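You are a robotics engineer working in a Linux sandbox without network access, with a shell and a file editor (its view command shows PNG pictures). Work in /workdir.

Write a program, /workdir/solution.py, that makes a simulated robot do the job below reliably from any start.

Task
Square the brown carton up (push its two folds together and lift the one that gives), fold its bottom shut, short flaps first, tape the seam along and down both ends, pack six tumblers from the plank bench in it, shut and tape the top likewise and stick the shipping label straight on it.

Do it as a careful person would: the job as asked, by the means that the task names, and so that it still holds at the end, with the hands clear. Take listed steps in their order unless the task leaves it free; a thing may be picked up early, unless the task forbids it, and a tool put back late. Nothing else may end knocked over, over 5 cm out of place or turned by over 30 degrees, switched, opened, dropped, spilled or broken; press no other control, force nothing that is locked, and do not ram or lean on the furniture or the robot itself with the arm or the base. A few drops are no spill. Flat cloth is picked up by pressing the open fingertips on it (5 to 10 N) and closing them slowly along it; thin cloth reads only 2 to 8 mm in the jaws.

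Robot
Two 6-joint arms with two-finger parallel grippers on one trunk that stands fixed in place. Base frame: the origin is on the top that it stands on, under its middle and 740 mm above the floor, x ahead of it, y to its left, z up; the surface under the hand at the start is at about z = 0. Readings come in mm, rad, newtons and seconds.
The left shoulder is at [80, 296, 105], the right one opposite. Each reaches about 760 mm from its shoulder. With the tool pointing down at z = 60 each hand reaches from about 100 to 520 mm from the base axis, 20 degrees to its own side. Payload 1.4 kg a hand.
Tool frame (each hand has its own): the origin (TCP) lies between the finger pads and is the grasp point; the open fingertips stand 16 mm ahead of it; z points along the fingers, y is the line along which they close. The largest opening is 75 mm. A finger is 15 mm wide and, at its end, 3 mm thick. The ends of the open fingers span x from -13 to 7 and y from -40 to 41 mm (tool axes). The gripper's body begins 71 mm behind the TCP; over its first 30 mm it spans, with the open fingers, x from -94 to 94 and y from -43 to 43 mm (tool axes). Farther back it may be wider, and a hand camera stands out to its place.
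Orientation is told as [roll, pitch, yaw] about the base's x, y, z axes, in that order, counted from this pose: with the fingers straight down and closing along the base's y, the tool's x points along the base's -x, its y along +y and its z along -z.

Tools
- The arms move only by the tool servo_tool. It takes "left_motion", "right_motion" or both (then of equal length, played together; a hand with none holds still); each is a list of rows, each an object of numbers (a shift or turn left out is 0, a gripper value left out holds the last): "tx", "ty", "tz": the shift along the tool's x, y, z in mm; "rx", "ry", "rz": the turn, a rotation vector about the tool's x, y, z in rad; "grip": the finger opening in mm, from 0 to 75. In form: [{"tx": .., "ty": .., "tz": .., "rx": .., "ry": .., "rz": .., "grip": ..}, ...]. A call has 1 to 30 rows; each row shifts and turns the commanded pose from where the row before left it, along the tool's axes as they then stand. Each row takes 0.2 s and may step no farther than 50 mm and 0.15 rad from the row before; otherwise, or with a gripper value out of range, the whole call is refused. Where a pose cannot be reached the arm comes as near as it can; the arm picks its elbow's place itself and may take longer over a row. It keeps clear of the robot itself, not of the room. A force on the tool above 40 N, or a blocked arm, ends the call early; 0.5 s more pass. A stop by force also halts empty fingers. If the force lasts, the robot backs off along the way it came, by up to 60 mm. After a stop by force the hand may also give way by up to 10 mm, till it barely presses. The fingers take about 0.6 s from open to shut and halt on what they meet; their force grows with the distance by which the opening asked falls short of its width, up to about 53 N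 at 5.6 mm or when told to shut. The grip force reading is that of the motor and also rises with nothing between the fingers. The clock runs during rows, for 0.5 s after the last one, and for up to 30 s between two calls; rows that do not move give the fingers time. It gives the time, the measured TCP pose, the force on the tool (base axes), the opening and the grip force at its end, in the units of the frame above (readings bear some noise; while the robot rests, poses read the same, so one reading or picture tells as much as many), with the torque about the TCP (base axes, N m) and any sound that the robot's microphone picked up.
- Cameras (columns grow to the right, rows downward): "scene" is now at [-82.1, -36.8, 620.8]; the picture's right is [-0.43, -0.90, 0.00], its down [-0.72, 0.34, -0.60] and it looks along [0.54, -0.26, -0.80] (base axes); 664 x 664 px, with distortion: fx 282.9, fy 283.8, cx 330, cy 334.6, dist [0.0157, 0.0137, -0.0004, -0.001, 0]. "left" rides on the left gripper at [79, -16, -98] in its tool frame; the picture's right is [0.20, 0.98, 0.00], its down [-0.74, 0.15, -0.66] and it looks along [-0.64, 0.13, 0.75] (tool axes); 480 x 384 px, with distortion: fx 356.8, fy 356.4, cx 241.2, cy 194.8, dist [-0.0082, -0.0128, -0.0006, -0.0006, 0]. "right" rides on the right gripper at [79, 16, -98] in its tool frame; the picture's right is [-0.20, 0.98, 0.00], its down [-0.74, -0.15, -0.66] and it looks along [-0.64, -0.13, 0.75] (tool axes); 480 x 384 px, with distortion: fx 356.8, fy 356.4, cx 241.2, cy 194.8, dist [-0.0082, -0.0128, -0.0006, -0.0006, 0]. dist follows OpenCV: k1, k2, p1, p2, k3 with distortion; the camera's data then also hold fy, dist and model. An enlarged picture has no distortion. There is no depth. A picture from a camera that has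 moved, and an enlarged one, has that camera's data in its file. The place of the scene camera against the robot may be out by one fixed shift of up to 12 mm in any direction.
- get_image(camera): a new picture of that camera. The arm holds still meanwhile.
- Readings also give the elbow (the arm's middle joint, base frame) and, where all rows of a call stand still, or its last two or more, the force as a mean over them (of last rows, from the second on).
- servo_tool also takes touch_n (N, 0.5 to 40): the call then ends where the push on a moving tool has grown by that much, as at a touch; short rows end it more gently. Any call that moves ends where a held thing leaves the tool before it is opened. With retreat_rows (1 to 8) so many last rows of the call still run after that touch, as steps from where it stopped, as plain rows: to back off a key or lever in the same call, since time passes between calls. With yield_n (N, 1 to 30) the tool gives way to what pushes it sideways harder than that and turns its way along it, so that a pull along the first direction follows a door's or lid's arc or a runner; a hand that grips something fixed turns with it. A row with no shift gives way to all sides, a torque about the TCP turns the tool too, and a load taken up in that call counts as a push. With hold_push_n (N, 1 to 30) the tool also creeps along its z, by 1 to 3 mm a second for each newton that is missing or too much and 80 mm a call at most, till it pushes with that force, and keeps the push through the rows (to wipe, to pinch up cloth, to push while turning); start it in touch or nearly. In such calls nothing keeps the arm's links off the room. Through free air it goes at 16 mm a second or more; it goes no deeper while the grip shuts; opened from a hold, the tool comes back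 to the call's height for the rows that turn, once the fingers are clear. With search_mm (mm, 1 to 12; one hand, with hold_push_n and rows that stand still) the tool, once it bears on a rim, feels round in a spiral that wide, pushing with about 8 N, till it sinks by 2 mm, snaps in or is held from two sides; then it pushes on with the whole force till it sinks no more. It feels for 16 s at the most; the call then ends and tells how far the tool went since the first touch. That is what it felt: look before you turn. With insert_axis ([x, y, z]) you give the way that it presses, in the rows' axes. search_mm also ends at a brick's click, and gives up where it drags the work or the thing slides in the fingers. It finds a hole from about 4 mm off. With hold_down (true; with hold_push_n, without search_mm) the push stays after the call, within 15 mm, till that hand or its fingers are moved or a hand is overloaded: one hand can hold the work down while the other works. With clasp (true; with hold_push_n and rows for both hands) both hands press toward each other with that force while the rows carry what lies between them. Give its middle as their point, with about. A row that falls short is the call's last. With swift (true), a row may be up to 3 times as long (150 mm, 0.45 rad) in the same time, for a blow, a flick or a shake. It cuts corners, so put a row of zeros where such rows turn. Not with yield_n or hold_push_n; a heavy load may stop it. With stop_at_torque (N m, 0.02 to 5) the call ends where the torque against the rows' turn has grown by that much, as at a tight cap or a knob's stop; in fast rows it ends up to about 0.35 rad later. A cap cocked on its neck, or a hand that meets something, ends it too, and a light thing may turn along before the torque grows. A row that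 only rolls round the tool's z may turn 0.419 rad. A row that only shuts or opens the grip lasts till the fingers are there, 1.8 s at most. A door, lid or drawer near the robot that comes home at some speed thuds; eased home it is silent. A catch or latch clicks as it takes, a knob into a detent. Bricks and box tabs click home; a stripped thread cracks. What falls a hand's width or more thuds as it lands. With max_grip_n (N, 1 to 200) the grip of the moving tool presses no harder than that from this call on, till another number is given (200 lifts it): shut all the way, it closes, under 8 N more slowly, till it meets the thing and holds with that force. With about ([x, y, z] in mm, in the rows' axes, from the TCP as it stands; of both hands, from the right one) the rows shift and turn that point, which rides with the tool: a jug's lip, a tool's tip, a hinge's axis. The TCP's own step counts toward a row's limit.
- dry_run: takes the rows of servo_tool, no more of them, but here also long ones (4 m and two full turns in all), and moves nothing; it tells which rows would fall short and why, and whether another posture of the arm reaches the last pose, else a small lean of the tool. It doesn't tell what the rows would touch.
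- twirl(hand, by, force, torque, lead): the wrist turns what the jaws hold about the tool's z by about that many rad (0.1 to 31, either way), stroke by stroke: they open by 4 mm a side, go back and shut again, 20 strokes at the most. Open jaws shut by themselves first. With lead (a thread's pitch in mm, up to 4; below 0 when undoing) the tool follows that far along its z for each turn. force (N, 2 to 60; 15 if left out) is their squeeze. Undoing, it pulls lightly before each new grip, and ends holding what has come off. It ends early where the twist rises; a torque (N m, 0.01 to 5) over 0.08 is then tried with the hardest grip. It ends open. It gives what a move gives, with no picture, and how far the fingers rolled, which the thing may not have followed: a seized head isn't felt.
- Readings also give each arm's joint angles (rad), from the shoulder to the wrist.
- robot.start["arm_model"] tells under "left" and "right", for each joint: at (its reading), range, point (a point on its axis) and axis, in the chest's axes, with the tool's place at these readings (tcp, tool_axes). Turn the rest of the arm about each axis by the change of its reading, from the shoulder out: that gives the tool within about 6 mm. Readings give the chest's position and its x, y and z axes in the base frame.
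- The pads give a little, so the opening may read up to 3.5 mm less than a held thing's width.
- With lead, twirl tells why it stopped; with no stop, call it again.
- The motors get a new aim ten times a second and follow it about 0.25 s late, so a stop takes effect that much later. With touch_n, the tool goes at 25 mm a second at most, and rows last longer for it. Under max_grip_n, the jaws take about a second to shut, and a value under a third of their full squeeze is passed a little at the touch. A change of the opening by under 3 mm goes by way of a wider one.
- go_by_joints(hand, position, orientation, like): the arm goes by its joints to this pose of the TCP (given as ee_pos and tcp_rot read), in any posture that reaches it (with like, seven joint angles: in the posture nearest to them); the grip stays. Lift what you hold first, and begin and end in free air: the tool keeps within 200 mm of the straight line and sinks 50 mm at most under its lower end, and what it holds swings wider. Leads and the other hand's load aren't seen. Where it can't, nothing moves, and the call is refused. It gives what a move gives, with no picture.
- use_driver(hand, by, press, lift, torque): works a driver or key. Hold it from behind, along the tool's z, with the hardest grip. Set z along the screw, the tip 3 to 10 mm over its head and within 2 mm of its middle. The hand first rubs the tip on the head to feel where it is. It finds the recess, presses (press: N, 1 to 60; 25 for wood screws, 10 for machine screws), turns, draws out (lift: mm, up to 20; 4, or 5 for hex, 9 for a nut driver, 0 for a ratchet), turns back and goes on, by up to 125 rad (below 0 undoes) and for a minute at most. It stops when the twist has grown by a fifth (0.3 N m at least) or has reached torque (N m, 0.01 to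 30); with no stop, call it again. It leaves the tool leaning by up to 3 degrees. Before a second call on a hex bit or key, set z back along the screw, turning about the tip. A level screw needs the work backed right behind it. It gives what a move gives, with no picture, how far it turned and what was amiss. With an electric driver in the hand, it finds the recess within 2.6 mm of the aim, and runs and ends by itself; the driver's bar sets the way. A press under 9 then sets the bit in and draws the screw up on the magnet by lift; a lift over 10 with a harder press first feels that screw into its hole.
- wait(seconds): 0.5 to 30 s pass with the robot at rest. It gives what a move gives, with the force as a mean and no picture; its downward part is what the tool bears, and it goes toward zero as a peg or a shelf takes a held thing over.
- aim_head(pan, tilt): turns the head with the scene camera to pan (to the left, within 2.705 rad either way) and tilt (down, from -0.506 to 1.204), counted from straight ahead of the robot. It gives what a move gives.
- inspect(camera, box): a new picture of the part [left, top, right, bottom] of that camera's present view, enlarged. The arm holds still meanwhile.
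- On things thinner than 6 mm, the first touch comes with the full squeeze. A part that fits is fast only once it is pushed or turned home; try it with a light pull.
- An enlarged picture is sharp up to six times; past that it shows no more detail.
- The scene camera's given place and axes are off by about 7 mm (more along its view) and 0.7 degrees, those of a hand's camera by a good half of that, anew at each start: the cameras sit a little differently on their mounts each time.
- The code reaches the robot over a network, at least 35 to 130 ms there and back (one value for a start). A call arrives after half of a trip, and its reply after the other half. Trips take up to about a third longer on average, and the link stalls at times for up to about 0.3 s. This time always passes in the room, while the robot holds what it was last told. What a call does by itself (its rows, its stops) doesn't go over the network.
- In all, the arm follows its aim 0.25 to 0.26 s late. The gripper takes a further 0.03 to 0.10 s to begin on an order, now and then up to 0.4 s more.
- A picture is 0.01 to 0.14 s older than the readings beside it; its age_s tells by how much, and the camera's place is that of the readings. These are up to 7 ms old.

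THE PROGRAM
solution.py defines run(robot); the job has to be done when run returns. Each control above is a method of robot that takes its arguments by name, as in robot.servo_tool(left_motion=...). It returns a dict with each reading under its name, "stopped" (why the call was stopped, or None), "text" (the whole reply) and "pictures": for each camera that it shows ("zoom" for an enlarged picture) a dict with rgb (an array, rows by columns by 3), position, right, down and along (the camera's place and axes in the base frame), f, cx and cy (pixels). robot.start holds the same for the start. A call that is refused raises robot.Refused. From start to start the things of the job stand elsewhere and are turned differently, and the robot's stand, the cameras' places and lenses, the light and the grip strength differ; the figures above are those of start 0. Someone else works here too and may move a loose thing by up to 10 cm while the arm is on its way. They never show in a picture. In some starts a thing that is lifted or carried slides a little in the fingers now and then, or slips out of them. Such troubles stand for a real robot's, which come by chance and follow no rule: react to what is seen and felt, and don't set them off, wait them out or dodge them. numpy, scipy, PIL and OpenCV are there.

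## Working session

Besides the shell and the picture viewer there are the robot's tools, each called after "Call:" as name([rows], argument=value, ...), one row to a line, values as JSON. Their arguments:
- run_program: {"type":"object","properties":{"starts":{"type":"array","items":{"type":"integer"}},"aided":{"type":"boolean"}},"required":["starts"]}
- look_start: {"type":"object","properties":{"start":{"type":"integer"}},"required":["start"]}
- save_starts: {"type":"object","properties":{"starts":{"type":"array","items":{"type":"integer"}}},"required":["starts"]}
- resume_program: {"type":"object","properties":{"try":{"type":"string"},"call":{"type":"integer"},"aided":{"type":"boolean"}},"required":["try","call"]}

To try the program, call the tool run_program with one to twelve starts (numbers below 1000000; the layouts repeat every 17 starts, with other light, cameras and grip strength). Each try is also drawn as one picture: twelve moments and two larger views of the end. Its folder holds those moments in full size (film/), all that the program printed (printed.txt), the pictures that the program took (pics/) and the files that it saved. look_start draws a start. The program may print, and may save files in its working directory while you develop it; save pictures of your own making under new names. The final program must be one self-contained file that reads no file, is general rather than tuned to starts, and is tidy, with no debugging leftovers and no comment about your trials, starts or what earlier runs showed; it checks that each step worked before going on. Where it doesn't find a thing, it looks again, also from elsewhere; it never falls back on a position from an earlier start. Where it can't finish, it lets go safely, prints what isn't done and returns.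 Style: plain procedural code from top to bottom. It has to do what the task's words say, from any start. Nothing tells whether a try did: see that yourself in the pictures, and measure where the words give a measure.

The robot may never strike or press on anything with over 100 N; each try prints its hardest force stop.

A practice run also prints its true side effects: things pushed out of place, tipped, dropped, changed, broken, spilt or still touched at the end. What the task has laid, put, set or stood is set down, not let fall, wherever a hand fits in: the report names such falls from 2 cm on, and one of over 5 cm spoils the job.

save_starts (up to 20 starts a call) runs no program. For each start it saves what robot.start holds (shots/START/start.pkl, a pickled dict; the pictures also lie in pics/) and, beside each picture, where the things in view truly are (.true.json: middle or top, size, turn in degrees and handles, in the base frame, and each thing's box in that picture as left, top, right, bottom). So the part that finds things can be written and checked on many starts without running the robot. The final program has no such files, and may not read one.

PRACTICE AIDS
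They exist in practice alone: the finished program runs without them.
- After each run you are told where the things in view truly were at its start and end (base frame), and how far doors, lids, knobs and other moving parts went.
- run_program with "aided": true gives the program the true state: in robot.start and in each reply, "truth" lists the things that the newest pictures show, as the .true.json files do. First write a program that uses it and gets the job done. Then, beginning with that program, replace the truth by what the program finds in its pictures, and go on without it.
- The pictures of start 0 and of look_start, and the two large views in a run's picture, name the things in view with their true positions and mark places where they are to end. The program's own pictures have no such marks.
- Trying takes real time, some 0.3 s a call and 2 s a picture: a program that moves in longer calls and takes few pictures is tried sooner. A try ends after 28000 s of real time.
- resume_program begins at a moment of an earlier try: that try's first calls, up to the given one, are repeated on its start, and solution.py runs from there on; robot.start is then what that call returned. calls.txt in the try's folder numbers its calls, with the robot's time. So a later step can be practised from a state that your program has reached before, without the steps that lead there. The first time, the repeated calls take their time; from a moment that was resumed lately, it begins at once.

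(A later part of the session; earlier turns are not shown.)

Call:
run_program(starts=[153,154,155,156,157,159,160,162,163,165,167,169], aided=true)

```text
start 153: the program ran to its end; ended at 1202 s after 740 calls; force stops 0; side effects: none; picture: runs/106_start153/film.png
truly, at the start (base frame, mm): tumbler middle [315.0, -142.0, 29.0], turned -34.0 degrees; brown carton inside top [215.0, -459.0, 74.0], turned -48.0 degrees; tumbler middle [351.0, -256.0, 29.0], turned -64.0 degrees; tumbler middle [171.0, -127.0, 29.0], turned -77.0 degrees; tumbler middle [250.0, -197.0, 29.0], turned -54.0 degrees; tumbler middle [475.0, -276.0, 29.0], turned -133.0 degrees; tumbler middle [272.0, -50.0, 29.0], turned -69.0 degrees; shipping label middle [414.0, -134.0, 75.0], turned -40.0 degrees; brown carton front top flap middle [306.0, -379.0, 2.0], turned to 0.0 degrees (shut 90.0, open 0.0); brown carton left top flap middle [283.0, -359.0, 8.0], turned to 0.0 degrees (shut 90.0, open 0.0); label feeder middle [436.0, -109.0, 38.0], turned -40.0 degrees; brown carton back top flap middle [399.0, -483.0, 11.0], turned to 0.0 degrees (shut 90.0, open 0.0); brown carton left wall middle [225.0, -410.0, 8.0], turned to 2.0 degrees (shut 90.0, open 0.0); brown carton back wall middle [338.0, -537.0, 11.0], turned to 178.0 degrees (shut 90.0, open 0.0); brown carton left bottom flap middle [167.0, -462.0, 8.0], turned to 0.0 degrees (shut 90.0, open 0.0); brown carton front bottom flap middle [184.0, -487.0, 2.0], turned to 0.0 degrees (shut 90.0, open 0.0)
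truly, at the end (base frame, mm): brown carton middle [169.0, 29.0, 47.0], turned 8.0 degrees; tumbler middle [261.0, -70.0, 36.0], turned -109.0 degrees; brown carton inside top [179.0, -42.0, 8.0], turned 8.0 degrees; tumbler middle [175.0, -5.0, 33.0], turned 11.0 degrees; tumbler middle [251.0, 4.0, 36.0], turned -118.0 degrees; tumbler middle [106.0, -17.0, 36.0], turned -89.0 degrees; tumbler middle [183.0, -81.0, 33.0], turned 121.0 degrees; tumbler middle [112.0, -88.0, 36.0], turned 101.0 degrees; shipping label middle [414.0, -134.0, 75.0], turned -40.0 degrees; brown carton back top flap middle [194.0, -112.0, 129.0], turned to 1.4 degrees (shut 90.0, open 0.0); brown carton right top flap middle [283.0, -28.0, 125.0], turned to 0.0 degrees (shut 90.0, open 0.0); brown carton front top flap middle [169.0, 29.0, 129.0], turned to 0.7 degrees (shut 90.0, open 0.0)
truly, parts that move: brown carton front top flap turns from 90 (shut) to 0 (open) degrees: 0 at the start, 0 to 3.1 on the way, 0.7 at the end; brown carton left top flap turns from 90 (shut) to 0 (open) degrees: 0 at the start, -1.8 to 1.3 on the way, -1.5 at the end; brown carton back top flap turns from 90 (shut) to 0 (open) degrees: 0 at the start, 0 to 5.9 on the way, 1.4 at the end; brown carton left wall turns from 90 (shut) to 0 (open) degrees: 2 at the start, 2 to 135 on the way, 87.4 at the end; brown carton back wall turns from 90 (shut) to 0 (open) degrees: 178 at the start, 45 to 178 on the way, 92.6 at the end; brown carton left bottom flap turns from 90 (shut) to 0 (open) degrees: 0 at the start, 0 to 152.7 on the way, 89.9 at the end; brown carton front bottom flap turns from 90 (shut) to 0 (open) degrees: 0 at the start, -1.4 to 90.3 on the way, 90.2 at the end; brown carton back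 bottom flap turns from 90 (shut) to 0 (open) degrees: 0 at the start, -1.7 to 90.3 on the way, 90 at the end
[74] While making room: a move ended early: emulated: the held thing left the tool
[122] While making room: a move ended early: stopped in row 5 (left hand): the held thing left the tool; the commanded pose is now the measured one
[174] While making room: a move ended early: emulated: the held thing left the tool
[195] While making room: a move ended early: emulated: the held thing left the tool
[335] While taping the bottom: a move ended early: stopped in row 2 (right hand): the held thing left the tool; the commanded pose is now the measured one
[449] While packing the tumblers: a move ended early: emulated: the held thing left the tool
[489] While packing the tumblers: no hand can stand a fallen tumbler up
[526] While packing the tumblers: no hand can stand a fallen tumbler up
calls 740 clock 1202 real 1594

start 154: the program ran to its end; ended at 1301 s after 769 calls; force stops 0; side effects: none; picture: runs/106_start154/film.png
truly, at the start (base frame, mm): tumbler middle [195.0, 112.0, 29.0], turned -94.0 degrees; brown carton inside top [70.0, -47.0, 74.0], turned -88.0 degrees; tumbler middle [309.0, 158.0, 29.0], turned -108.0 degrees; tumbler middle [353.0, -70.0, 29.0], turned 85.0 degrees; tumbler middle [124.0, 98.0, 29.0], turned -89.0 degrees; tumbler middle [308.0, 283.0, 29.0], turned -96.0 degrees; tumbler middle [228.0, 220.0, 29.0], turned -58.0 degrees; shipping label middle [432.0, 66.0, 75.0], turned -114.0 degrees; red tape gun middle [258.0, -422.0, 29.0], turned 5.0 degrees; carton leaflet middle [606.0, -262.0, 133.0], turned -86.0 degrees; brown carton back top flap middle [196.0, -183.0, 11.0], turned to 0.0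 degrees (shut 90.0, open 0.0); label feeder middle [462.0, 52.0, 38.0], turned -114.0 degrees; brown carton back wall middle [115.0, -186.0, 11.0], turned to 178.0 degrees (shut 90.0, open 0.0); brown carton front top flap middle [191.0, -43.0, 2.0], turned to 0.0 degrees (shut 90.0, open 0.0); brown carton left top flap middle [186.0, -13.0, 8.0], turned to 0.0 degrees (shut 90.0, open 0.0); brown carton back bottom flap middle [33.0, -189.0, 11.0], turned to 0.0 degrees (shut 90.0, open 0.0)
truly, at the end (base frame, mm): brown carton middle [175.0, 32.0, 47.0], turned 9.0 degrees; tumbler middle [123.0, -89.0, 36.0], turned 144.0 degrees; brown carton inside top [187.0, -39.0, 8.0], turned 9.0 degrees; tumbler middle [196.0, -75.0, 33.0], turned -45.0 degrees; tumbler middle [258.0, 7.0, 36.0], turned -175.0 degrees; tumbler middle [110.0, -15.0, 36.0], turned -136.0 degrees; tumbler middle [269.0, -63.0, 36.0], turned 170.0 degrees; tumbler middle [184.0, -1.0, 33.0], turned -153.0 degrees; shipping label middle [432.0, 66.0, 75.0], turned -114.0 degrees; brown carton back top flap middle [204.0, -108.0, 129.0], turned to 1.4 degrees (shut 90.0, open 0.0); brown carton right top flap middle [291.0, -22.0, 125.0], turned to -0.6 degrees (shut 90.0, open 0.0); brown carton front top flap middle [175.0, 31.0, 129.0], turned to 1.4 degrees (shut 90.0, open 0.0); brown carton left top flap middle [89.0, -55.0, 125.0], turned to -0.9 degrees (shut 90.0, open 0.0)
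truly, parts that move: brown carton back top flap turns from 90 (shut) to 0 (open) degrees: 0 at the start, 0 to 5.7 on the way, 1.4 at the end; brown carton back wall turns from 90 (shut) to 0 (open) degrees: 178 at the start, 45 to 178 on the way, 92.6 at the end; brown carton front top flap turns from 90 (shut) to 0 (open) degrees: 0 at the start, 0 to 2.5 on the way, 1.4 at the end; brown carton left top flap turns from 90 (shut) to 0 (open) degrees: 0 at the start, -0.9 to 1.2 on the way, -0.9 at the end; brown carton back bottom flap turns from 90 (shut) to 0 (open) degrees: 0 at the start, -0.3 to 90.3 on the way, 90 at the end; brown carton left wall turns from 90 (shut) to 0 (open) degrees: 2 at the start, 2 to 135 on the way, 87.4 at the end; brown carton left bottom flap turns from 90 (shut) to 0 (open) degrees: 0 at the start, 0 to 152.7 on the way, 89.9 at the end; brown carton front bottom flap turns from 90 (shut) to 0 (open) degrees: 0 at the start, 0 to 90.3 on the way, 90.2 at the end
[83] While making room: a tumbler is not where it was
[136] While making room: a move ended early: emulated: the held thing left the tool
[360] While packing the tumblers: a move ended early: emulated: the held thing left the tool
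[471] While packing the tumblers: a move ended early: emulated: the held thing left the tool
[521] While packing the tumblers: the fingers have missed a tumbler
[570] While packing the tumblers: the fingers have missed a tumbler
[660] While packing the tumblers: a move ended early: emulated: the held thing left the tool
calls 769 clock 1300 real 1712

start 155: the program ran to its end; ended at 1126 s after 690 calls; force stops 0; side effects: none; picture: runs/106_start155/film.png
truly, at the start (base frame, mm): brown carton middle [183.0, -150.0, 2.0], turned -86.0 degrees; tumbler middle [269.0, 6.0, 29.0], turned -106.0 degrees; brown carton inside top [144.0, -153.0, 74.0], turned -86.0 degrees; tumbler middle [337.0, 95.0, 29.0], turned -98.0 degrees; tumbler middle [184.0, 84.0, 29.0], turned -82.0 degrees; tumbler middle [309.0, 208.0, 29.0], turned -109.0 degrees; tumbler middle [212.0, 179.0, 29.0], turned -66.0 degrees; tumbler middle [186.0, 9.0, 29.0], turned -96.0 degrees; shipping label middle [384.0, -43.0, 75.0], turned -92.0 degrees; brown carton back top flap middle [275.0, -283.0, 11.0], turned to 0.0 degrees (shut 90.0, open 0.0); carton leaflet middle [591.0, -367.0, 133.0], turned -81.0 degrees; brown carton back wall middle [194.0, -289.0, 11.0], turned to 178.0 degrees (shut 90.0, open 0.0); brown carton front top flap middle [264.0, -143.0, 2.0], turned to 0.0 degrees (shut 90.0, open 0.0); brown carton left top flap middle [258.0, -114.0, 8.0], turned to 0.0 degrees (shut 90.0, open 0.0); label feeder middle [417.0, -45.0, 38.0], turned -92.0 degrees; red tape gun middle [173.0, -487.0, 29.0], turned 15.0 degrees
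truly, at the end (base frame, mm): brown carton middle [176.0, 27.0, 47.0], turned 9.0 degrees; tumbler middle [182.0, -11.0, 33.0], turned -169.0 degrees; brown carton inside top [187.0, -44.0, 8.0], turned 9.0 degrees; tumbler middle [110.0, -23.0, 36.0], turned -163.0 degrees; tumbler middle [194.0, -79.0, 33.0], turned -138.0 degrees; tumbler middle [257.0, -1.0, 36.0], turned 15.0 degrees; tumbler middle [124.0, -94.0, 36.0], turned -81.0 degrees; tumbler middle [269.0, -69.0, 36.0], turned -45.0 degrees; shipping label middle [437.0, -29.0, 75.0], turned -94.0 degrees; brown carton back top flap middle [205.0, -113.0, 129.0], turned to 1.4 degrees (shut 90.0, open 0.0); brown carton right top flap middle [291.0, -28.0, 125.0], turned to -0.1 degrees (shut 90.0, open 0.0); brown carton front top flap middle [176.0, 26.0, 129.0], turned to 1.3 degrees (shut 90.0, open 0.0); brown carton left top flap middle [89.0, -60.0, 125.0], turned to -1.5 degrees (shut 90.0, open 0.0)
truly, parts that move: brown carton back top flap turns from 90 (shut) to 0 (open) degrees: 0 at the start, 0 to 5.5 on the way, 1.4 at the end; brown carton back wall turns from 90 (shut) to 0 (open) degrees: 178 at the start, 45 to 178 on the way, 92.8 at the end; brown carton front top flap turns from 90 (shut) to 0 (open) degrees: 0 at the start, 0 to 2 on the way, 1.3 at the end; brown carton left top flap turns from 90 (shut) to 0 (open) degrees: 0 at the start, -1.6 to 1.3 on the way, -1.5 at the end; brown carton left wall turns from 90 (shut) to 0 (open) degrees: 2 at the start, 2 to 135 on the way, 87.2 at the end; brown carton left bottom flap turns from 90 (shut) to 0 (open) degrees: 0 at the start, 0 to 152.7 on the way, 89.8 at the end; brown carton front bottom flap turns from 90 (shut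) to 0 (open) degrees: 0 at the start, 0 to 90.4 on the way, 90.2 at the end; brown carton back bottom flap turns from 90 (shut) to 0 (open) degrees: 0 at the start, -0.1 to 90.3 on the way, 90 at the end
[99] While making room: a move ended early: emulated: the held thing left the tool
[260] While taping the bottom: a move ended early: emulated: the held thing left the tool
[421] While packing the tumblers: a move ended early: emulated: the held thing left the tool
[531] While packing the tumblers: a move ended early: emulated: the held thing left the tool
[595] While packing the tumblers: a move ended early: stopped in row 5 (left hand): the held thing left the tool; the commanded pose is now the measured one
[643] While packing the tumblers: a move ended early: emulated: the held thing left the tool
calls 690 clock 1125 real 1520

start 156: the program ran to its end; ended at 858 s after 513 calls; force stops 0; side effects: none; picture: runs/106_start156/film.png
truly, at the start (base frame, mm): brown carton middle [272.0, -392.0, 2.0], turned -45.0 degrees; tumbler middle [346.0, -245.0, 29.0], turned 52.0 degrees; tumbler middle [414.0, -317.0, 29.0], turned -146.0 degrees; tumbler middle [168.0, -18.0, 29.0], turned -45.0 degrees; tumbler middle [226.0, -190.0, 29.0], turned -45.0 degrees; tumbler middle [111.0, -76.0, 29.0], turned -45.0 degrees; tumbler middle [283.0, -133.0, 29.0], turned -45.0 degrees; shipping label middle [398.0, -196.0, 75.0], turned -45.0 degrees; brown carton front top flap middle [330.0, -335.0, 2.0], turned to 0.0 degrees (shut 90.0, open 0.0); brown carton left top flap middle [306.0, -316.0, 8.0], turned to 0.0 degrees (shut 90.0, open 0.0); label feeder middle [421.0, -173.0, 38.0], turned -45.0 degrees; brown carton back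 top flap middle [429.0, -434.0, 11.0], turned to 0.0 degrees (shut 90.0, open 0.0); brown carton left wall middle [251.0, -371.0, 8.0], turned to 2.0 degrees (shut 90.0, open 0.0); brown carton back wall middle [371.0, -491.0, 11.0], turned to 178.0 degrees (shut 90.0, open 0.0); brown carton left bottom flap middle [196.0, -426.0, 8.0], turned to 0.0 degrees (shut 90.0, open 0.0); brown carton front bottom flap middle [215.0, -450.0, 2.0], turned to 0.0 degrees (shut 90.0, open 0.0)
truly, at the end (base frame, mm): brown carton middle [174.0, 31.0, 47.0], turned 9.0 degrees; tumbler middle [264.0, -62.0, 37.0], turned -45.0 degrees; brown carton inside top [185.0, -40.0, 8.0], turned 9.0 degrees; tumbler middle [193.0, -76.0, 33.0], turned -141.0 degrees; tumbler middle [121.0, -84.0, 37.0], turned -9.0 degrees; tumbler middle [180.0, -4.0, 33.0], turned 11.0 degrees; tumbler middle [111.0, -15.0, 36.0], turned -9.0 degrees; tumbler middle [255.0, 5.0, 36.0], turned -45.0 degrees; shipping label middle [398.0, -196.0, 75.0], turned -45.0 degrees; brown carton back top flap middle [202.0, -109.0, 129.0], turned to 1.3 degrees (shut 90.0, open 0.0); brown carton right top flap middle [289.0, -24.0, 125.0], turned to -0.0 degrees (shut 90.0, open 0.0); brown carton front top flap middle [174.0, 30.0, 129.0], turned to 1.0 degrees (shut 90.0, open 0.0)
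truly, parts that move: brown carton front top flap turns from 90 (shut) to 0 (open) degrees: 0 at the start, 0 to 2.2 on the way, 1 at the end; brown carton left top flap turns from 90 (shut) to 0 (open) degrees: 0 at the start, -1.5 to 1.3 on the way, -1.5 at the end; brown carton back top flap turns from 90 (shut) to 0 (open) degrees: 0 at the start, 0 to 7.7 on the way, 1.3 at the end; brown carton left wall turns from 90 (shut) to 0 (open) degrees: 2 at the start, 2 to 135 on the way, 87.3 at the end; brown carton back wall turns from 90 (shut) to 0 (open) degrees: 178 at the start, 45 to 178 on the way, 92.7 at the end; brown carton left bottom flap turns from 90 (shut) to 0 (open) degrees: 0 at the start, 0 to 152.8 on the way, 89.9 at the end; brown carton front bottom flap turns from 90 (shut) to 0 (open) degrees: 0 at the start, -1 to 90.3 on the way, 90.2 at the end; brown carton back bottom flap turns from 90 (shut) to 0 (open) degrees: 0 at the start, -1.2 to 90.3 on the way, 89.9 at the end
[82] While making room: a move ended early: emulated: the held thing left the tool
[105] While making room: a tumbler is not where it was
[141] While making room: a move ended early: emulated: the held thing left the tool
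calls 513 clock 857 real 1288

start 157: the program ran to its end; ended at 1101 s after 675 calls; force stops 0; side effects: none; picture: runs/106_start157/film.png
truly, at the start (base frame, mm): tumbler middle [239.0, -89.0, 29.0], turned -45.0 degrees; tumbler middle [400.0, -301.0, 29.0], turned 38.0 degrees; tumbler middle [239.0, -204.0, 29.0], turned -45.0 degrees; tumbler middle [354.0, -204.0, 29.0], turned -45.0 degrees; tumbler middle [296.0, -146.0, 29.0], turned -45.0 degrees; tumbler middle [182.0, -146.0, 29.0], turned -45.0 degrees; shipping label middle [469.0, -267.0, 75.0], turned -45.0 degrees; label feeder middle [492.0, -243.0, 38.0], turned -45.0 degrees; brown carton left top flap middle [376.0, -387.0, 8.0], turned to 0.0 degrees (shut 90.0, open 0.0); brown carton front top flap middle [400.0, -406.0, 2.0], turned to 0.0 degrees (shut 90.0, open 0.0); brown carton left wall middle [322.0, -442.0, 8.0], turned to 2.0 degrees (shut 90.0, open 0.0); brown carton back top flap middle [499.0, -505.0, 11.0], turned to 0.0 degrees (shut 90.0, open 0.0); brown carton left bottom flap middle [267.0, -497.0, 8.0], turned to 0.0 degrees (shut 90.0, open 0.0); brown carton front bottom flap middle [285.0, -521.0, 2.0], turned to 0.0 degrees (shut 90.0, open 0.0); brown carton back wall middle [442.0, -562.0, 11.0], turned to 178.0 degrees (shut 90.0, open 0.0); brown carton back bottom flap middle [384.0, -620.0, 11.0], turned to 0.0 degrees (shut 90.0, open 0.0)
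truly, at the end (base frame, mm): brown carton middle [176.0, 29.0, 47.0], turned 10.0 degrees; tumbler middle [194.0, -77.0, 33.0], turned 108.0 degrees; brown carton inside top [188.0, -41.0, 8.0], turned 10.0 degrees; tumbler middle [126.0, -91.0, 36.0], turned 28.0 degrees; tumbler middle [270.0, -66.0, 36.0], turned 37.0 degrees; tumbler middle [108.0, -16.0, 36.0], turned -139.0 degrees; tumbler middle [256.0, 8.0, 36.0], turned -47.0 degrees; tumbler middle [184.0, -4.0, 33.0], turned 71.0 degrees; shipping label middle [469.0, -267.0, 75.0], turned -45.0 degrees; brown carton back top flap middle [206.0, -110.0, 129.0], turned to 1.4 degrees (shut 90.0, open 0.0); brown carton right top flap middle [292.0, -24.0, 125.0], turned to -0.0 degrees (shut 90.0, open 0.0); brown carton front top flap middle [176.0, 29.0, 129.0], turned to 1.1 degrees (shut 90.0, open 0.0); brown carton left top flap middle [90.0, -58.0, 125.0], turned to -1.1 degrees (shut 90.0, open 0.0)
truly, parts that move: brown carton left top flap turns from 90 (shut) to 0 (open) degrees: 0 at the start, -1.1 to 1.3 on the way, -1.1 at the end; brown carton front top flap turns from 90 (shut) to 0 (open) degrees: 0 at the start, -0.1 to 2.7 on the way, 1.1 at the end; brown carton left wall turns from 90 (shut) to 0 (open) degrees: 2 at the start, 2 to 135 on the way, 87.3 at the end; brown carton back top flap turns from 90 (shut) to 0 (open) degrees: 0 at the start, 0 to 6.8 on the way, 1.4 at the end; brown carton left bottom flap turns from 90 (shut) to 0 (open) degrees: 0 at the start, 0 to 152.8 on the way, 89.9 at the end; brown carton front bottom flap turns from 90 (shut) to 0 (open) degrees: 0 at the start, 0 to 90.3 on the way, 90.2 at the end; brown carton back wall turns from 90 (shut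) to 0 (open) degrees: 178 at the start, 45 to 178 on the way, 92.7 at the end; brown carton back bottom flap turns from 90 (shut) to 0 (open) degrees: 0 at the start, -1.7 to 90.3 on the way, 90 at the end
[71] While making room: a move ended early: emulated: the held thing left the tool
[145] While making room: a move ended early: emulated: the held thing left the tool
[193] While making room: a move ended early: emulated: the held thing left the tool
[213] While making room: a move ended early: emulated: the held thing left the tool
[428] While taping the bottom: a move ended early: emulated: the held thing left the tool
[546] While packing the tumblers: a tumbler is not where it was
calls 675 clock 1101 real 1546

start 159: the program ran to its end; ended at 1177 s after 675 calls; force stops 0; side effects: none; picture: runs/106_start159/film.png
truly, at the start (base frame, mm): tumbler middle [261.0, -50.0, 29.0], turned -55.0 degrees; tumbler middle [19.0, -126.0, 29.0], turned -20.0 degrees; tumbler middle [266.0, -179.0, 29.0], turned -23.0 degrees; tumbler middle [318.0, 9.0, 29.0], turned -47.0 degrees; tumbler middle [354.0, -227.0, 29.0], turned 131.0 degrees; tumbler middle [183.0, -140.0, 29.0], turned -26.0 degrees; shipping label middle [364.0, -103.0, 75.0], turned -65.0 degrees; brown carton back top flap middle [403.0, -379.0, 11.0], turned to 0.0 degrees (shut 90.0, open 0.0); brown carton front top flap middle [273.0, -328.0, 2.0], turned to 0.0 degrees (shut 90.0, open 0.0); brown carton left top flap middle [244.0, -320.0, 8.0], turned to 0.0 degrees (shut 90.0, open 0.0); brown carton back wall middle [374.0, -454.0, 11.0], turned to 178.0 degrees (shut 90.0, open 0.0); label feeder middle [394.0, -89.0, 38.0], turned -65.0 degrees; brown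 carton left wall middle [215.0, -392.0, 8.0], turned to 2.0 degrees (shut 90.0, open 0.0); brown carton back bottom flap middle [344.0, -530.0, 11.0], turned to 0.0 degrees (shut 90.0, open 0.0); brown carton front bottom flap middle [214.0, -479.0, 2.0], turned to 0.0 degrees (shut 90.0, open 0.0); brown carton left bottom flap middle [187.0, -465.0, 8.0], turned to 0.0 degrees (shut 90.0, open 0.0)
truly, at the end (base frame, mm): brown carton middle [176.0, 29.0, 47.0], turned 9.0 degrees; tumbler middle [443.0, 104.0, 29.0], turned 141.0 degrees; brown carton inside top [187.0, -42.0, 8.0], turned 9.0 degrees; tumbler middle [364.0, 181.0, 29.0], turned -101.0 degrees; tumbler middle [614.0, 71.0, 22.0], turned 71.0 degrees; tumbler middle [344.0, 80.0, 29.0], turned 13.0 degrees; tumbler middle [112.0, -17.0, 37.0], turned -96.0 degrees; tumbler middle [257.0, 6.0, 37.0], turned 29.0 degrees; shipping label middle [394.0, -150.0, 75.0], turned -67.0 degrees; brown carton back top flap middle [203.0, -111.0, 129.0], turned to 1.4 degrees (shut 90.0, open 0.0); brown carton right top flap middle [290.0, -26.0, 125.0], turned to -0.4 degrees (shut 90.0, open 0.0); brown carton front top flap middle [176.0, 29.0, 129.0], turned to 1.2 degrees (shut 90.0, open 0.0); brown carton left top flap middle [88.0, -56.0, 125.0], turned to -0.7 degrees (shut 90.0, open 0.0)
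truly, parts that move: brown carton back top flap turns from 90 (shut) to 0 (open) degrees: 0 at the start, 0 to 5.8 on the way, 1.4 at the end; brown carton front top flap turns from 90 (shut) to 0 (open) degrees: 0 at the start, 0 to 2.5 on the way, 1.2 at the end; brown carton left top flap turns from 90 (shut) to 0 (open) degrees: 0 at the start, -0.7 to 1.3 on the way, -0.7 at the end; brown carton back wall turns from 90 (shut) to 0 (open) degrees: 178 at the start, 45 to 178 on the way, 92.6 at the end; brown carton left wall turns from 90 (shut) to 0 (open) degrees: 2 at the start, 2 to 135 on the way, 87.4 at the end; brown carton back bottom flap turns from 90 (shut) to 0 (open) degrees: 0 at the start, -0.1 to 90.3 on the way, 89.9 at the end; brown carton front bottom flap turns from 90 (shut) to 0 (open) degrees: 0 at the start, 0 to 90.4 on the way, 90.2 at the end; brown carton left bottom flap turns from 90 (shut) to 0 (open) degrees: 0 at the start, 0 to 152.7 on the way, 89.9 at the end
[98] While making room: a move ended early: stopped in row 7 (left hand): the held thing left the tool; the commanded pose is now the measured one
[137] While making room: a move ended early: emulated: the held thing left the tool
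[229] While making room: a tumbler is not where it was
[477] While packing the tumblers: a move ended early: emulated: the held thing left the tool
[518] While packing the tumblers: a move ended early: emulated: the held thing left the tool
[600] While packing the tumblers: no hand can stand a fallen tumbler up
[637] While packing the tumblers: no hand can stand a fallen tumbler up
[674] While packing the tumblers: no hand can stand a fallen tumbler up
halted
calls 675 clock 1177 real 1642

start 160: the program ran to its end; ended at 1055 s after 635 calls; force stops 0; side effects: none; picture: runs/106_start160/film.png
truly, at the start (base frame, mm): brown carton middle [365.0, -514.0, 2.0], turned -52.0 degrees; tumbler middle [494.0, -409.0, 29.0], turned -95.0 degrees; brown carton inside top [334.0, -538.0, 74.0], turned -52.0 degrees; tumbler middle [310.0, -160.0, 29.0], turned -45.0 degrees; tumbler middle [367.0, -217.0, 29.0], turned -45.0 degrees; tumbler middle [310.0, -274.0, 29.0], turned -45.0 degrees; tumbler middle [424.0, -274.0, 29.0], turned -45.0 degrees; tumbler middle [252.0, -217.0, 29.0], turned -45.0 degrees; shipping label middle [540.0, -337.0, 75.0], turned -45.0 degrees; brown carton left bottom flap middle [285.0, -538.0, 8.0], turned to 0.0 degrees (shut 90.0, open 0.0); brown carton front bottom flap middle [301.0, -564.0, 2.0], turned to 0.0 degrees (shut 90.0, open 0.0); brown carton back bottom flap middle [387.0, -674.0, 11.0], turned to 0.0 degrees (shut 90.0, open 0.0); brown carton left wall middle [346.0, -490.0, 8.0], turned to 2.0 degrees (shut 90.0, open 0.0); brown carton right bottom flap middle [409.0, -695.0, 4.0], turned to -0.0 degrees (shut 90.0, open 0.0); brown carton back wall middle [451.0, -624.0, 11.0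], turned to 178.0 degrees (shut 90.0, open 0.0); brown carton left top flap middle [407.0, -442.0, 8.0], turned to 0.0 degrees (shut 90.0, open 0.0)
truly, at the end (base frame, mm): brown carton middle [173.0, 33.0, 47.0], turned 9.0 degrees; tumbler middle [267.0, -60.0, 36.0], turned 122.0 degrees; brown carton inside top [184.0, -38.0, 8.0], turned 9.0 degrees; tumbler middle [120.0, -82.0, 36.0], turned 63.0 degrees; tumbler middle [108.0, -13.0, 36.0], turned 63.0 degrees; tumbler middle [178.0, 2.0, 33.0], turned -81.0 degrees; tumbler middle [254.0, 8.0, 36.0], turned -117.0 degrees; tumbler middle [192.0, -76.0, 33.0], turned 26.0 degrees; shipping label middle [540.0, -337.0, 75.0], turned -45.0 degrees; brown carton back top flap middle [201.0, -107.0, 129.0], turned to 1.3 degrees (shut 90.0, open 0.0); brown carton right top flap middle [288.0, -21.0, 125.0], turned to -0.5 degrees (shut 90.0, open 0.0); brown carton front top flap middle [173.0, 32.0, 129.0], turned to 1.0 degrees (shut 90.0, open 0.0)
truly, parts that move: brown carton left bottom flap turns from 90 (shut) to 0 (open) degrees: 0 at the start, 0 to 152.8 on the way, 89.9 at the end; brown carton front bottom flap turns from 90 (shut) to 0 (open) degrees: 0 at the start, 0 to 90.3 on the way, 90.2 at the end; brown carton back bottom flap turns from 90 (shut) to 0 (open) degrees: 0 at the start, -0.5 to 90.3 on the way, 90 at the end; brown carton left wall turns from 90 (shut) to 0 (open) degrees: 2 at the start, 2 to 135 on the way, 87.3 at the end; brown carton right bottom flap turns from 90 (shut) to 0 (open) degrees: -0 at the start, -0 to 152.5 on the way, 89.9 at the end; brown carton back wall turns from 90 (shut) to 0 (open) degrees: 178 at the start, 45 to 178 on the way, 92.7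 at the end; brown carton left top flap turns from 90 (shut) to 0 (open) degrees: 0 at the start, -1.6 to 1.3 on the way, -1.5 at the end; brown carton front top flap turns from 90 (shut) to 0 (open) degrees: 0 at the start, 0 to 2.3 on the way, 1 at the end
[82] While making room: a move ended early: emulated: the held thing left the tool
[113] While making room: a move ended early: emulated: the held thing left the tool
[186] While making room: a move ended early: emulated: the held thing left the tool
[231] While making room: a move ended early: emulated: the held thing left the tool
calls 635 clock 1054 real 1486

start 162: the program ran to its end; ended at 765 s after 560 calls; force stops 0; side effects: tape gun on the floor; picture: runs/106_start162/film.png
truly, at the start (base frame, mm): tumbler middle [189.0, 83.0, 29.0], turned -100.0 degrees; brown carton inside top [94.0, -78.0, 74.0], turned -91.0 degrees; tumbler middle [343.0, -130.0, 29.0], turned -110.0 degrees; tumbler middle [199.0, 161.0, 29.0], turned -60.0 degrees; tumbler middle [369.0, 267.0, 29.0], turned -89.0 degrees; tumbler middle [278.0, 168.0, 29.0], turned -63.0 degrees; tumbler middle [208.0, 301.0, 29.0], turned -79.0 degrees; shipping label middle [312.0, 22.0, 75.0], turned -81.0 degrees; carton leaflet middle [588.0, -196.0, 133.0], turned -88.0 degrees; brown carton back top flap middle [213.0, -220.0, 11.0], turned to 0.0 degrees (shut 90.0, open 0.0); red tape gun middle [194.0, -430.0, 29.0], turned 0.0 degrees; label feeder middle [344.0, 26.0, 38.0], turned -81.0 degrees; brown carton back wall middle [132.0, -219.0, 11.0], turned to 178.0 degrees (shut 90.0, open 0.0); brown carton front top flap middle [215.0, -80.0, 2.0], turned to 0.0 degrees (shut 90.0, open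 0.0); brown carton left top flap middle [212.0, -50.0, 8.0], turned to 0.0 degrees (shut 90.0, open 0.0); brown carton back bottom flap middle [51.0, -218.0, 11.0], turned to 0.0 degrees (shut 90.0, open 0.0)
truly, at the end (base frame, mm): brown carton middle [178.0, 36.0, 117.0], turned -169.0 degrees; tumbler middle [363.0, 341.0, 29.0], turned -75.0 degrees; brown carton inside top [192.0, -34.0, 156.0], turned -169.0 degrees; tumbler middle [360.0, -199.0, 29.0], turned -126.0 degrees; tumbler middle [281.0, 384.0, 29.0], turned -75.0 degrees; tumbler middle [442.0, 426.0, 29.0], turned -28.0 degrees; tumbler middle [358.0, -280.0, 29.0], turned -130.0 degrees; tumbler middle [419.0, -363.0, 29.0], turned 179.0 degrees; shipping label middle [410.0, 93.0, 75.0], turned -82.0 degrees; brown carton back bottom flap middle [194.0, -78.0, 184.0], turned to 52.8 degrees (shut 90.0, open 0.0); brown carton front bottom flap middle [183.0, 8.0, 184.0], turned to 52.7 degrees (shut 90.0, open 0.0); brown carton back wall middle [200.0, -106.0, 117.0], turned to 92.8 degrees (shut 90.0, open 0.0); brown carton left bottom flap middle [253.0, -20.0, 158.0], turned to 89.9 degrees (shut 90.0, open 0.0); brown carton right bottom flap middle [124.0, -50.0, 158.0], turned to 90.1 degrees (shut 90.0, open 0.0)
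truly, parts that move: brown carton back top flap turns from 90 (shut) to 0 (open) degrees: 0 at the start, 0 to 0 on the way, 0 at the end; brown carton back wall turns from 90 (shut) to 0 (open) degrees: 178 at the start, 45 to 178 on the way, 92.8 at the end; brown carton front top flap turns from 90 (shut) to 0 (open) degrees: 0 at the start, 0 to 0.1 on the way, 0.1 at the end; brown carton left top flap turns from 90 (shut) to 0 (open) degrees: 0 at the start, 0 to 0 on the way, 0 at the end; brown carton back bottom flap turns from 90 (shut) to 0 (open) degrees: 0 at the start, -0.1 to 90.3 on the way, 52.8 at the end; brown carton left wall turns from 90 (shut) to 0 (open) degrees: 2 at the start, 2 to 135 on the way, 87.2 at the end; brown carton left bottom flap turns from 90 (shut) to 0 (open) degrees: 0 at the start, 0 to 152.1 on the way, 89.9 at the end; brown carton front bottom flap turns from 90 (shut) to 0 (open) degrees: 0 at the start, 0 to 90.3 on the way, 52.7 at the end
[85] While making room: a move ended early: stopped in row 5 (right hand): the held thing left the tool; the commanded pose is now the measured one
[120] While making room: a move ended early: emulated: the held thing left the tool
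[150] While making room: the fingers have missed a tumbler
[170] While making room: a move ended early: stopped in row 5 (left hand): the held thing left the tool; the commanded pose is now the measured one
[189] While making room: a tumbler is not where it was
[210] While making room: a move ended early: emulated: the held thing left the tool
[241] While making room: a move ended early: emulated: the held thing left the tool
[350] While making room: a move ended early: emulated: the held thing left the tool
[499] While taping the bottom: a move ended early: emulated: the held thing left the tool
[531] While taping the bottom: tape gun not found
[559] While taping the bottom: tape gun not found
halted
calls 560 clock 760 real 1219

start 163: the program ran to its end; ended at 345 s after 249 calls; force stops 0; side effects: none; picture: runs/106_start163/film.png
truly, at the start (base frame, mm): tumbler middle [333.0, 63.0, 29.0], turned -112.0 degrees; brown carton inside top [109.0, -148.0, 74.0], turned -82.0 degrees; tumbler middle [193.0, 18.0, 29.0], turned -90.0 degrees; tumbler middle [302.0, -44.0, 29.0], turned -83.0 degrees; tumbler middle [275.0, 144.0, 29.0], turned -120.0 degrees; tumbler middle [163.0, 197.0, 29.0], turned -97.0 degrees; tumbler middle [152.0, 91.0, 29.0], turned -106.0 degrees; shipping label middle [297.0, -167.0, 75.0], turned -84.0 degrees; label feeder middle [330.0, -163.0, 38.0], turned -84.0 degrees; brown carton back top flap middle [248.0, -269.0, 11.0], turned to 0.0 degrees (shut 90.0, open 0.0); carton leaflet middle [616.0, -335.0, 133.0], turned -90.0 degrees; brown carton back wall middle [168.0, -280.0, 11.0], turned to 178.0 degrees (shut 90.0, open 0.0); brown carton front top flap middle [228.0, -130.0, 2.0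], turned to 0.0 degrees (shut 90.0, open 0.0); red tape gun middle [219.0, -500.0, 29.0], turned -8.0 degrees; brown carton left top flap middle [220.0, -101.0, 8.0], turned to 0.0 degrees (shut 90.0, open 0.0); brown carton back bottom flap middle [87.0, -292.0, 11.0], turned to 0.0 degrees (shut 90.0, open 0.0)
truly, at the end (base frame, mm): tumbler middle [383.0, 140.0, 29.0], turned -97.0 degrees; brown carton inside top [109.0, -148.0, 74.0], turned -82.0 degrees; tumbler middle [464.0, 179.0, 29.0], turned -143.0 degrees; tumbler middle [193.0, 18.0, 29.0], turned -90.0 degrees; tumbler middle [270.0, 145.0, 29.0], turned -131.0 degrees; tumbler middle [163.0, 197.0, 29.0], turned -97.0 degrees; tumbler middle [152.0, 91.0, 29.0], turned -106.0 degrees; shipping label middle [297.0, -167.0, 75.0], turned -84.0 degrees; label feeder middle [330.0, -163.0, 38.0], turned -84.0 degrees; brown carton left top flap middle [220.0, -101.0, 8.0], turned to 0.0 degrees (shut 90.0, open 0.0); brown carton front top flap middle [228.0, -130.0, 2.0], turned to 0.0 degrees (shut 90.0, open 0.0)
truly, parts that move: brown carton back top flap turns from 90 (shut) to 0 (open) degrees: 0 at the start, 0 to 0 on the way, 0 at the end; brown carton back wall turns from 90 (shut) to 0 (open) degrees: 178 at the start, 178 to 178 on the way, 178 at the end; brown carton front top flap turns from 90 (shut) to 0 (open) degrees: 0 at the start, 0 to 0 on the way, 0 at the end; brown carton left top flap turns from 90 (shut) to 0 (open) degrees: 0 at the start, 0 to 0 on the way, 0 at the end; brown carton back bottom flap turns from 90 (shut) to 0 (open) degrees: 0 at the start, 0 to 0 on the way, 0 at the end; brown carton left wall turns from 90 (shut) to 0 (open) degrees: 2 at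 the start, 2 to 2 on the way, 2 at the end; brown carton left bottom flap turns from 90 (shut) to 0 (open) degrees: 0 at the start, 0 to 0 on the way, 0 at the end; brown carton front bottom flap turns from 90 (shut) to 0 (open) degrees: 0 at the start, 0 to 0 on the way, 0 at the end
[89] While making room: a move ended early: emulated: the held thing left the tool
[122] While making room: the fingers have missed a tumbler
[154] While making room: the fingers have missed a tumbler
[187] While making room: a move ended early: emulated: the held thing left the tool
[248] While making room: the fingers have missed a tumbler
halted
calls 249 clock 345 real 594

start 165: the program ran to its end; ended at 1048 s after 627 calls; force stops 0; side effects: none; picture: runs/106_start165/film.png
truly, at the start (base frame, mm): brown carton middle [316.0, -478.0, 2.0], turned -26.0 degrees; tumbler middle [398.0, -177.0, 29.0], turned -14.0 degrees; brown carton inside top [299.0, -513.0, 74.0], turned -26.0 degrees; tumbler middle [376.0, -321.0, 29.0], turned -38.0 degrees; tumbler middle [297.0, -277.0, 29.0], turned -58.0 degrees; tumbler middle [450.0, -280.0, 29.0], turned -43.0 degrees; tumbler middle [309.0, -126.0, 29.0], turned -40.0 degrees; tumbler middle [236.0, -200.0, 29.0], turned -49.0 degrees; shipping label middle [552.0, -396.0, 75.0], turned -18.0 degrees; brown carton left bottom flap middle [256.0, -535.0, 8.0], turned to 0.0 degrees (shut 90.0, open 0.0); brown carton front bottom flap middle [281.0, -551.0, 2.0], turned to 0.0 degrees (shut 90.0, open 0.0); brown carton left wall middle [289.0, -465.0, 8.0], turned to 2.0 degrees (shut 90.0, open 0.0); brown carton back bottom flap middle [407.0, -611.0, 11.0], turned to 0.0 degrees (shut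 90.0, open 0.0); brown carton left top flap middle [323.0, -395.0, 8.0], turned to 0.0 degrees (shut 90.0, open 0.0); brown carton back wall middle [443.0, -538.0, 11.0], turned to 178.0 degrees (shut 90.0, open 0.0); brown carton front top flap middle [351.0, -404.0, 2.0], turned to 0.0 degrees (shut 90.0, open 0.0)
truly, at the end (base frame, mm): brown carton middle [173.0, 31.0, 47.0], turned 9.0 degrees; tumbler middle [181.0, -4.0, 33.0], turned -128.0 degrees; brown carton inside top [185.0, -40.0, 8.0], turned 9.0 degrees; tumbler middle [107.0, -16.0, 36.0], turned -116.0 degrees; tumbler middle [253.0, 9.0, 36.0], turned -8.0 degrees; tumbler middle [192.0, -78.0, 33.0], turned 63.0 degrees; tumbler middle [120.0, -84.0, 37.0], turned 34.0 degrees; tumbler middle [267.0, -66.0, 37.0], turned 27.0 degrees; shipping label middle [552.0, -396.0, 75.0], turned -18.0 degrees; brown carton back top flap middle [202.0, -110.0, 129.0], turned to 0.6 degrees (shut 90.0, open 0.0); brown carton right top flap middle [288.0, -23.0, 125.0], turned to -0.3 degrees (shut 90.0, open 0.0); brown carton front top flap middle [173.0, 30.0, 129.0], turned to 0.9 degrees (shut 90.0, open 0.0)
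truly, parts that move: brown carton left bottom flap turns from 90 (shut) to 0 (open) degrees: 0 at the start, 0 to 152.8 on the way, 89.9 at the end; brown carton front bottom flap turns from 90 (shut) to 0 (open) degrees: 0 at the start, 0 to 90.4 on the way, 90.2 at the end; brown carton left wall turns from 90 (shut) to 0 (open) degrees: 2 at the start, 2 to 135 on the way, 87.7 at the end; brown carton back bottom flap turns from 90 (shut) to 0 (open) degrees: 0 at the start, -0.8 to 90.3 on the way, 89.9 at the end; brown carton left top flap turns from 90 (shut) to 0 (open) degrees: 0 at the start, -1.3 to 1.3 on the way, -1.3 at the end; brown carton back wall turns from 90 (shut) to 0 (open) degrees: 178 at the start, 45 to 178 on the way, 92.3 at the end; brown carton front top flap turns from 90 (shut) to 0 (open) degrees: 0 at the start, 0 to 2.9 on the way, 0.9 at the end; brown carton back top flap turns from 90 (shut) to 0 (open) degrees: 0 at the start, 0 to 1.1 on the way, 0.6 at the end
[84] While making room: a move ended early: emulated: the held thing left the tool
[129] While making room: a move ended early: emulated: the held thing left the tool
[161] While making room: a move ended early: stopped in row 5 (right hand): the held thing left the tool; the commanded pose is now the measured one
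[189] While making room: a move ended early: emulated: the held thing left the tool
[397] While taping the bottom: a move ended early: emulated: the held thing left the tool
calls 627 clock 1048 real 1486

start 167: the program ran to its end; ended at 1120 s after 643 calls; force stops 0; side effects: none; picture: runs/106_start167/film.png
truly, at the start (base frame, mm): tumbler middle [296.0, -146.0, 29.0], turned -45.0 degrees; tumbler middle [239.0, -89.0, 29.0], turned -45.0 degrees; tumbler middle [354.0, -204.0, 29.0], turned -45.0 degrees; tumbler middle [296.0, -261.0, 29.0], turned -45.0 degrees; tumbler middle [239.0, -204.0, 29.0], turned -45.0 degrees; tumbler middle [182.0, -146.0, 29.0], turned -45.0 degrees; shipping label middle [469.0, -267.0, 75.0], turned -45.0 degrees; label feeder middle [492.0, -243.0, 38.0], turned -45.0 degrees; brown carton left top flap middle [376.0, -387.0, 8.0], turned to 0.0 degrees (shut 90.0, open 0.0); brown carton front top flap middle [400.0, -406.0, 2.0], turned to 0.0 degrees (shut 90.0, open 0.0); brown carton left wall middle [322.0, -442.0, 8.0], turned to 2.0 degrees (shut 90.0, open 0.0); brown carton back top flap middle [499.0, -505.0, 11.0], turned to 0.0 degrees (shut 90.0, open 0.0); brown carton left bottom flap middle [267.0, -497.0, 8.0], turned to 0.0 degrees (shut 90.0, open 0.0); brown carton front bottom flap middle [285.0, -521.0, 2.0], turned to 0.0 degrees (shut 90.0, open 0.0); brown carton back wall middle [442.0, -562.0, 11.0], turned to 178.0 degrees (shut 90.0, open 0.0); brown carton back bottom flap middle [384.0, -620.0, 11.0], turned to 0.0 degrees (shut 90.0, open 0.0)
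truly, at the end (base frame, mm): brown carton middle [168.0, 26.0, 47.0], turned 9.0 degrees; tumbler middle [257.0, -70.0, 37.0], turned 27.0 degrees; brown carton inside top [179.0, -45.0, 8.0], turned 9.0 degrees; tumbler middle [114.0, -90.0, 37.0], turned 34.0 degrees; tumbler middle [186.0, -79.0, 33.0], turned 59.0 degrees; tumbler middle [175.0, -6.0, 33.0], turned -133.0 degrees; tumbler middle [106.0, -17.0, 37.0], turned -116.0 degrees; tumbler middle [249.0, 6.0, 37.0], turned -124.0 degrees; shipping label middle [469.0, -267.0, 75.0], turned -45.0 degrees; brown carton back top flap middle [197.0, -113.0, 129.0], turned to 1.3 degrees (shut 90.0, open 0.0); brown carton right top flap middle [283.0, -28.0, 125.0], turned to 0.6 degrees (shut 90.0, open 0.0); brown carton front top flap middle [168.0, 26.0, 129.0], turned to 0.9 degrees (shut 90.0, open 0.0); brown carton left top flap middle [81.0, -60.0, 125.0], turned to -1.5 degrees (shut 90.0, open 0.0)
truly, parts that move: brown carton left top flap turns from 90 (shut) to 0 (open) degrees: 0 at the start, -1.7 to 1.2 on the way, -1.5 at the end; brown carton front top flap turns from 90 (shut) to 0 (open) degrees: 0 at the start, 0 to 2 on the way, 0.9 at the end; brown carton left wall turns from 90 (shut) to 0 (open) degrees: 2 at the start, 2 to 135 on the way, 87.3 at the end; brown carton back top flap turns from 90 (shut) to 0 (open) degrees: 0 at the start, 0 to 6.6 on the way, 1.3 at the end; brown carton left bottom flap turns from 90 (shut) to 0 (open) degrees: 0 at the start, 0 to 152.8 on the way, 89.9 at the end; brown carton front bottom flap turns from 90 (shut) to 0 (open) degrees: 0 at the start, 0 to 90.4 on the way, 90.2 at the end; brown carton back wall turns from 90 (shut)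 to 0 (open) degrees: 178 at the start, 45 to 178 on the way, 92.7 at the end; brown carton back bottom flap turns from 90 (shut) to 0 (open) degrees: 0 at the start, -0.1 to 90.3 on the way, 89.8 at the end
[86] While making room: a move ended early: emulated: the held thing left the tool
[394] While packing the tumblers: a move ended early: emulated: the held thing left the tool
[543] While packing the tumblers: a move ended early: emulated: the held thing left the tool
[613] While packing the tumblers: a move ended early: emulated: the held thing left the tool
calls 643 clock 1119 real 1479

start 169: the program ran to its end; ended at 1204 s after 712 calls; force stops 1, the hardest at 40 N; side effects: none; picture: runs/106_start169/film.png
truly, at the start (base frame, mm): brown carton middle [343.0, -463.0, 2.0], turned -45.0 degrees; tumbler middle [296.0, -261.0, 29.0], turned -45.0 degrees; tumbler middle [296.0, -146.0, 29.0], turned -45.0 degrees; tumbler middle [239.0, -89.0, 29.0], turned -45.0 degrees; tumbler middle [182.0, -146.0, 29.0], turned -45.0 degrees; tumbler middle [239.0, -204.0, 29.0], turned -45.0 degrees; tumbler middle [354.0, -204.0, 29.0], turned -45.0 degrees; shipping label middle [469.0, -267.0, 75.0], turned -45.0 degrees; label feeder middle [492.0, -243.0, 38.0], turned -45.0 degrees; brown carton left top flap middle [376.0, -387.0, 8.0], turned to 0.0 degrees (shut 90.0, open 0.0); brown carton front top flap middle [400.0, -406.0, 2.0], turned to 0.0 degrees (shut 90.0, open 0.0); brown carton left wall middle [322.0, -442.0, 8.0], turned to 2.0 degrees (shut 90.0, open 0.0); brown carton back top flap middle [499.0, -505.0, 11.0], turned to 0.0 degrees (shut 90.0, open 0.0); brown carton left bottom flap middle [267.0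, -497.0, 8.0], turned to 0.0 degrees (shut 90.0, open 0.0); brown carton front bottom flap middle [285.0, -521.0, 2.0], turned to 0.0 degrees (shut 90.0, open 0.0); brown carton back wall middle [442.0, -562.0, 11.0], turned to 178.0 degrees (shut 90.0, open 0.0)
truly, at the end (base frame, mm): brown carton middle [172.0, 30.0, 47.0], turned 9.0 degrees; tumbler middle [119.0, -89.0, 37.0], turned 56.0 degrees; brown carton inside top [183.0, -41.0, 8.0], turned 9.0 degrees; tumbler middle [185.0, -76.0, 33.0], turned 26.0 degrees; tumbler middle [181.0, -4.0, 33.0], turned 82.0 degrees; tumbler middle [106.0, -18.0, 36.0], turned -81.0 degrees; tumbler middle [263.0, -66.0, 36.0], turned 1.0 degrees; tumbler middle [253.0, 8.0, 36.0], turned -130.0 degrees; shipping label middle [469.0, -267.0, 75.0], turned -45.0 degrees; brown carton back top flap middle [200.0, -110.0, 129.0], turned to 1.3 degrees (shut 90.0, open 0.0); brown carton right top flap middle [287.0, -24.0, 125.0], turned to -0.4 degrees (shut 90.0, open 0.0); brown carton front top flap middle [172.0, 29.0, 129.0], turned to 1.4 degrees (shut 90.0, open 0.0)
truly, parts that move: brown carton left top flap turns from 90 (shut) to 0 (open) degrees: 0 at the start, -1.7 to 1.2 on the way, -1.5 at the end; brown carton front top flap turns from 90 (shut) to 0 (open) degrees: 0 at the start, 0 to 2 on the way, 1.4 at the end; brown carton left wall turns from 90 (shut) to 0 (open) degrees: 2 at the start, 2 to 135 on the way, 87.5 at the end; brown carton back top flap turns from 90 (shut) to 0 (open) degrees: 0 at the start, 0 to 8.3 on the way, 1.3 at the end; brown carton left bottom flap turns from 90 (shut) to 0 (open) degrees: 0 at the start, 0 to 152 on the way, 89.9 at the end; brown carton front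 bottom flap turns from 90 (shut) to 0 (open) degrees: 0 at the start, 0 to 90.4 on the way, 90.2 at the end; brown carton back wall turns from 90 (shut) to 0 (open) degrees: 178 at the start, 45 to 178 on the way, 92.5 at the end; brown carton back bottom flap turns from 90 (shut) to 0 (open) degrees: 0 at the start, 0 to 90.3 on the way, 89.9 at the end
[85] While making room: a move ended early: emulated: the held thing left the tool
[162] While making room: a move ended early: stopped in row 6 (right hand): the held thing left the tool; the commanded pose is now the measured one
[196] While making room: a move ended early: emulated: the held thing left the tool
[265] While making room: a move ended early: emulated: the held thing left the tool
[470] While taping the bottom: a move ended early: stopped in row 8 (right hand): the force on the tool passed its limit at 40 N (the readings are from after the stop); the commanded pose is now the measured one
[502] While taping the bottom: a move ended early: emulated: the held thing left the tool
calls 712 clock 1204 real 1643
```

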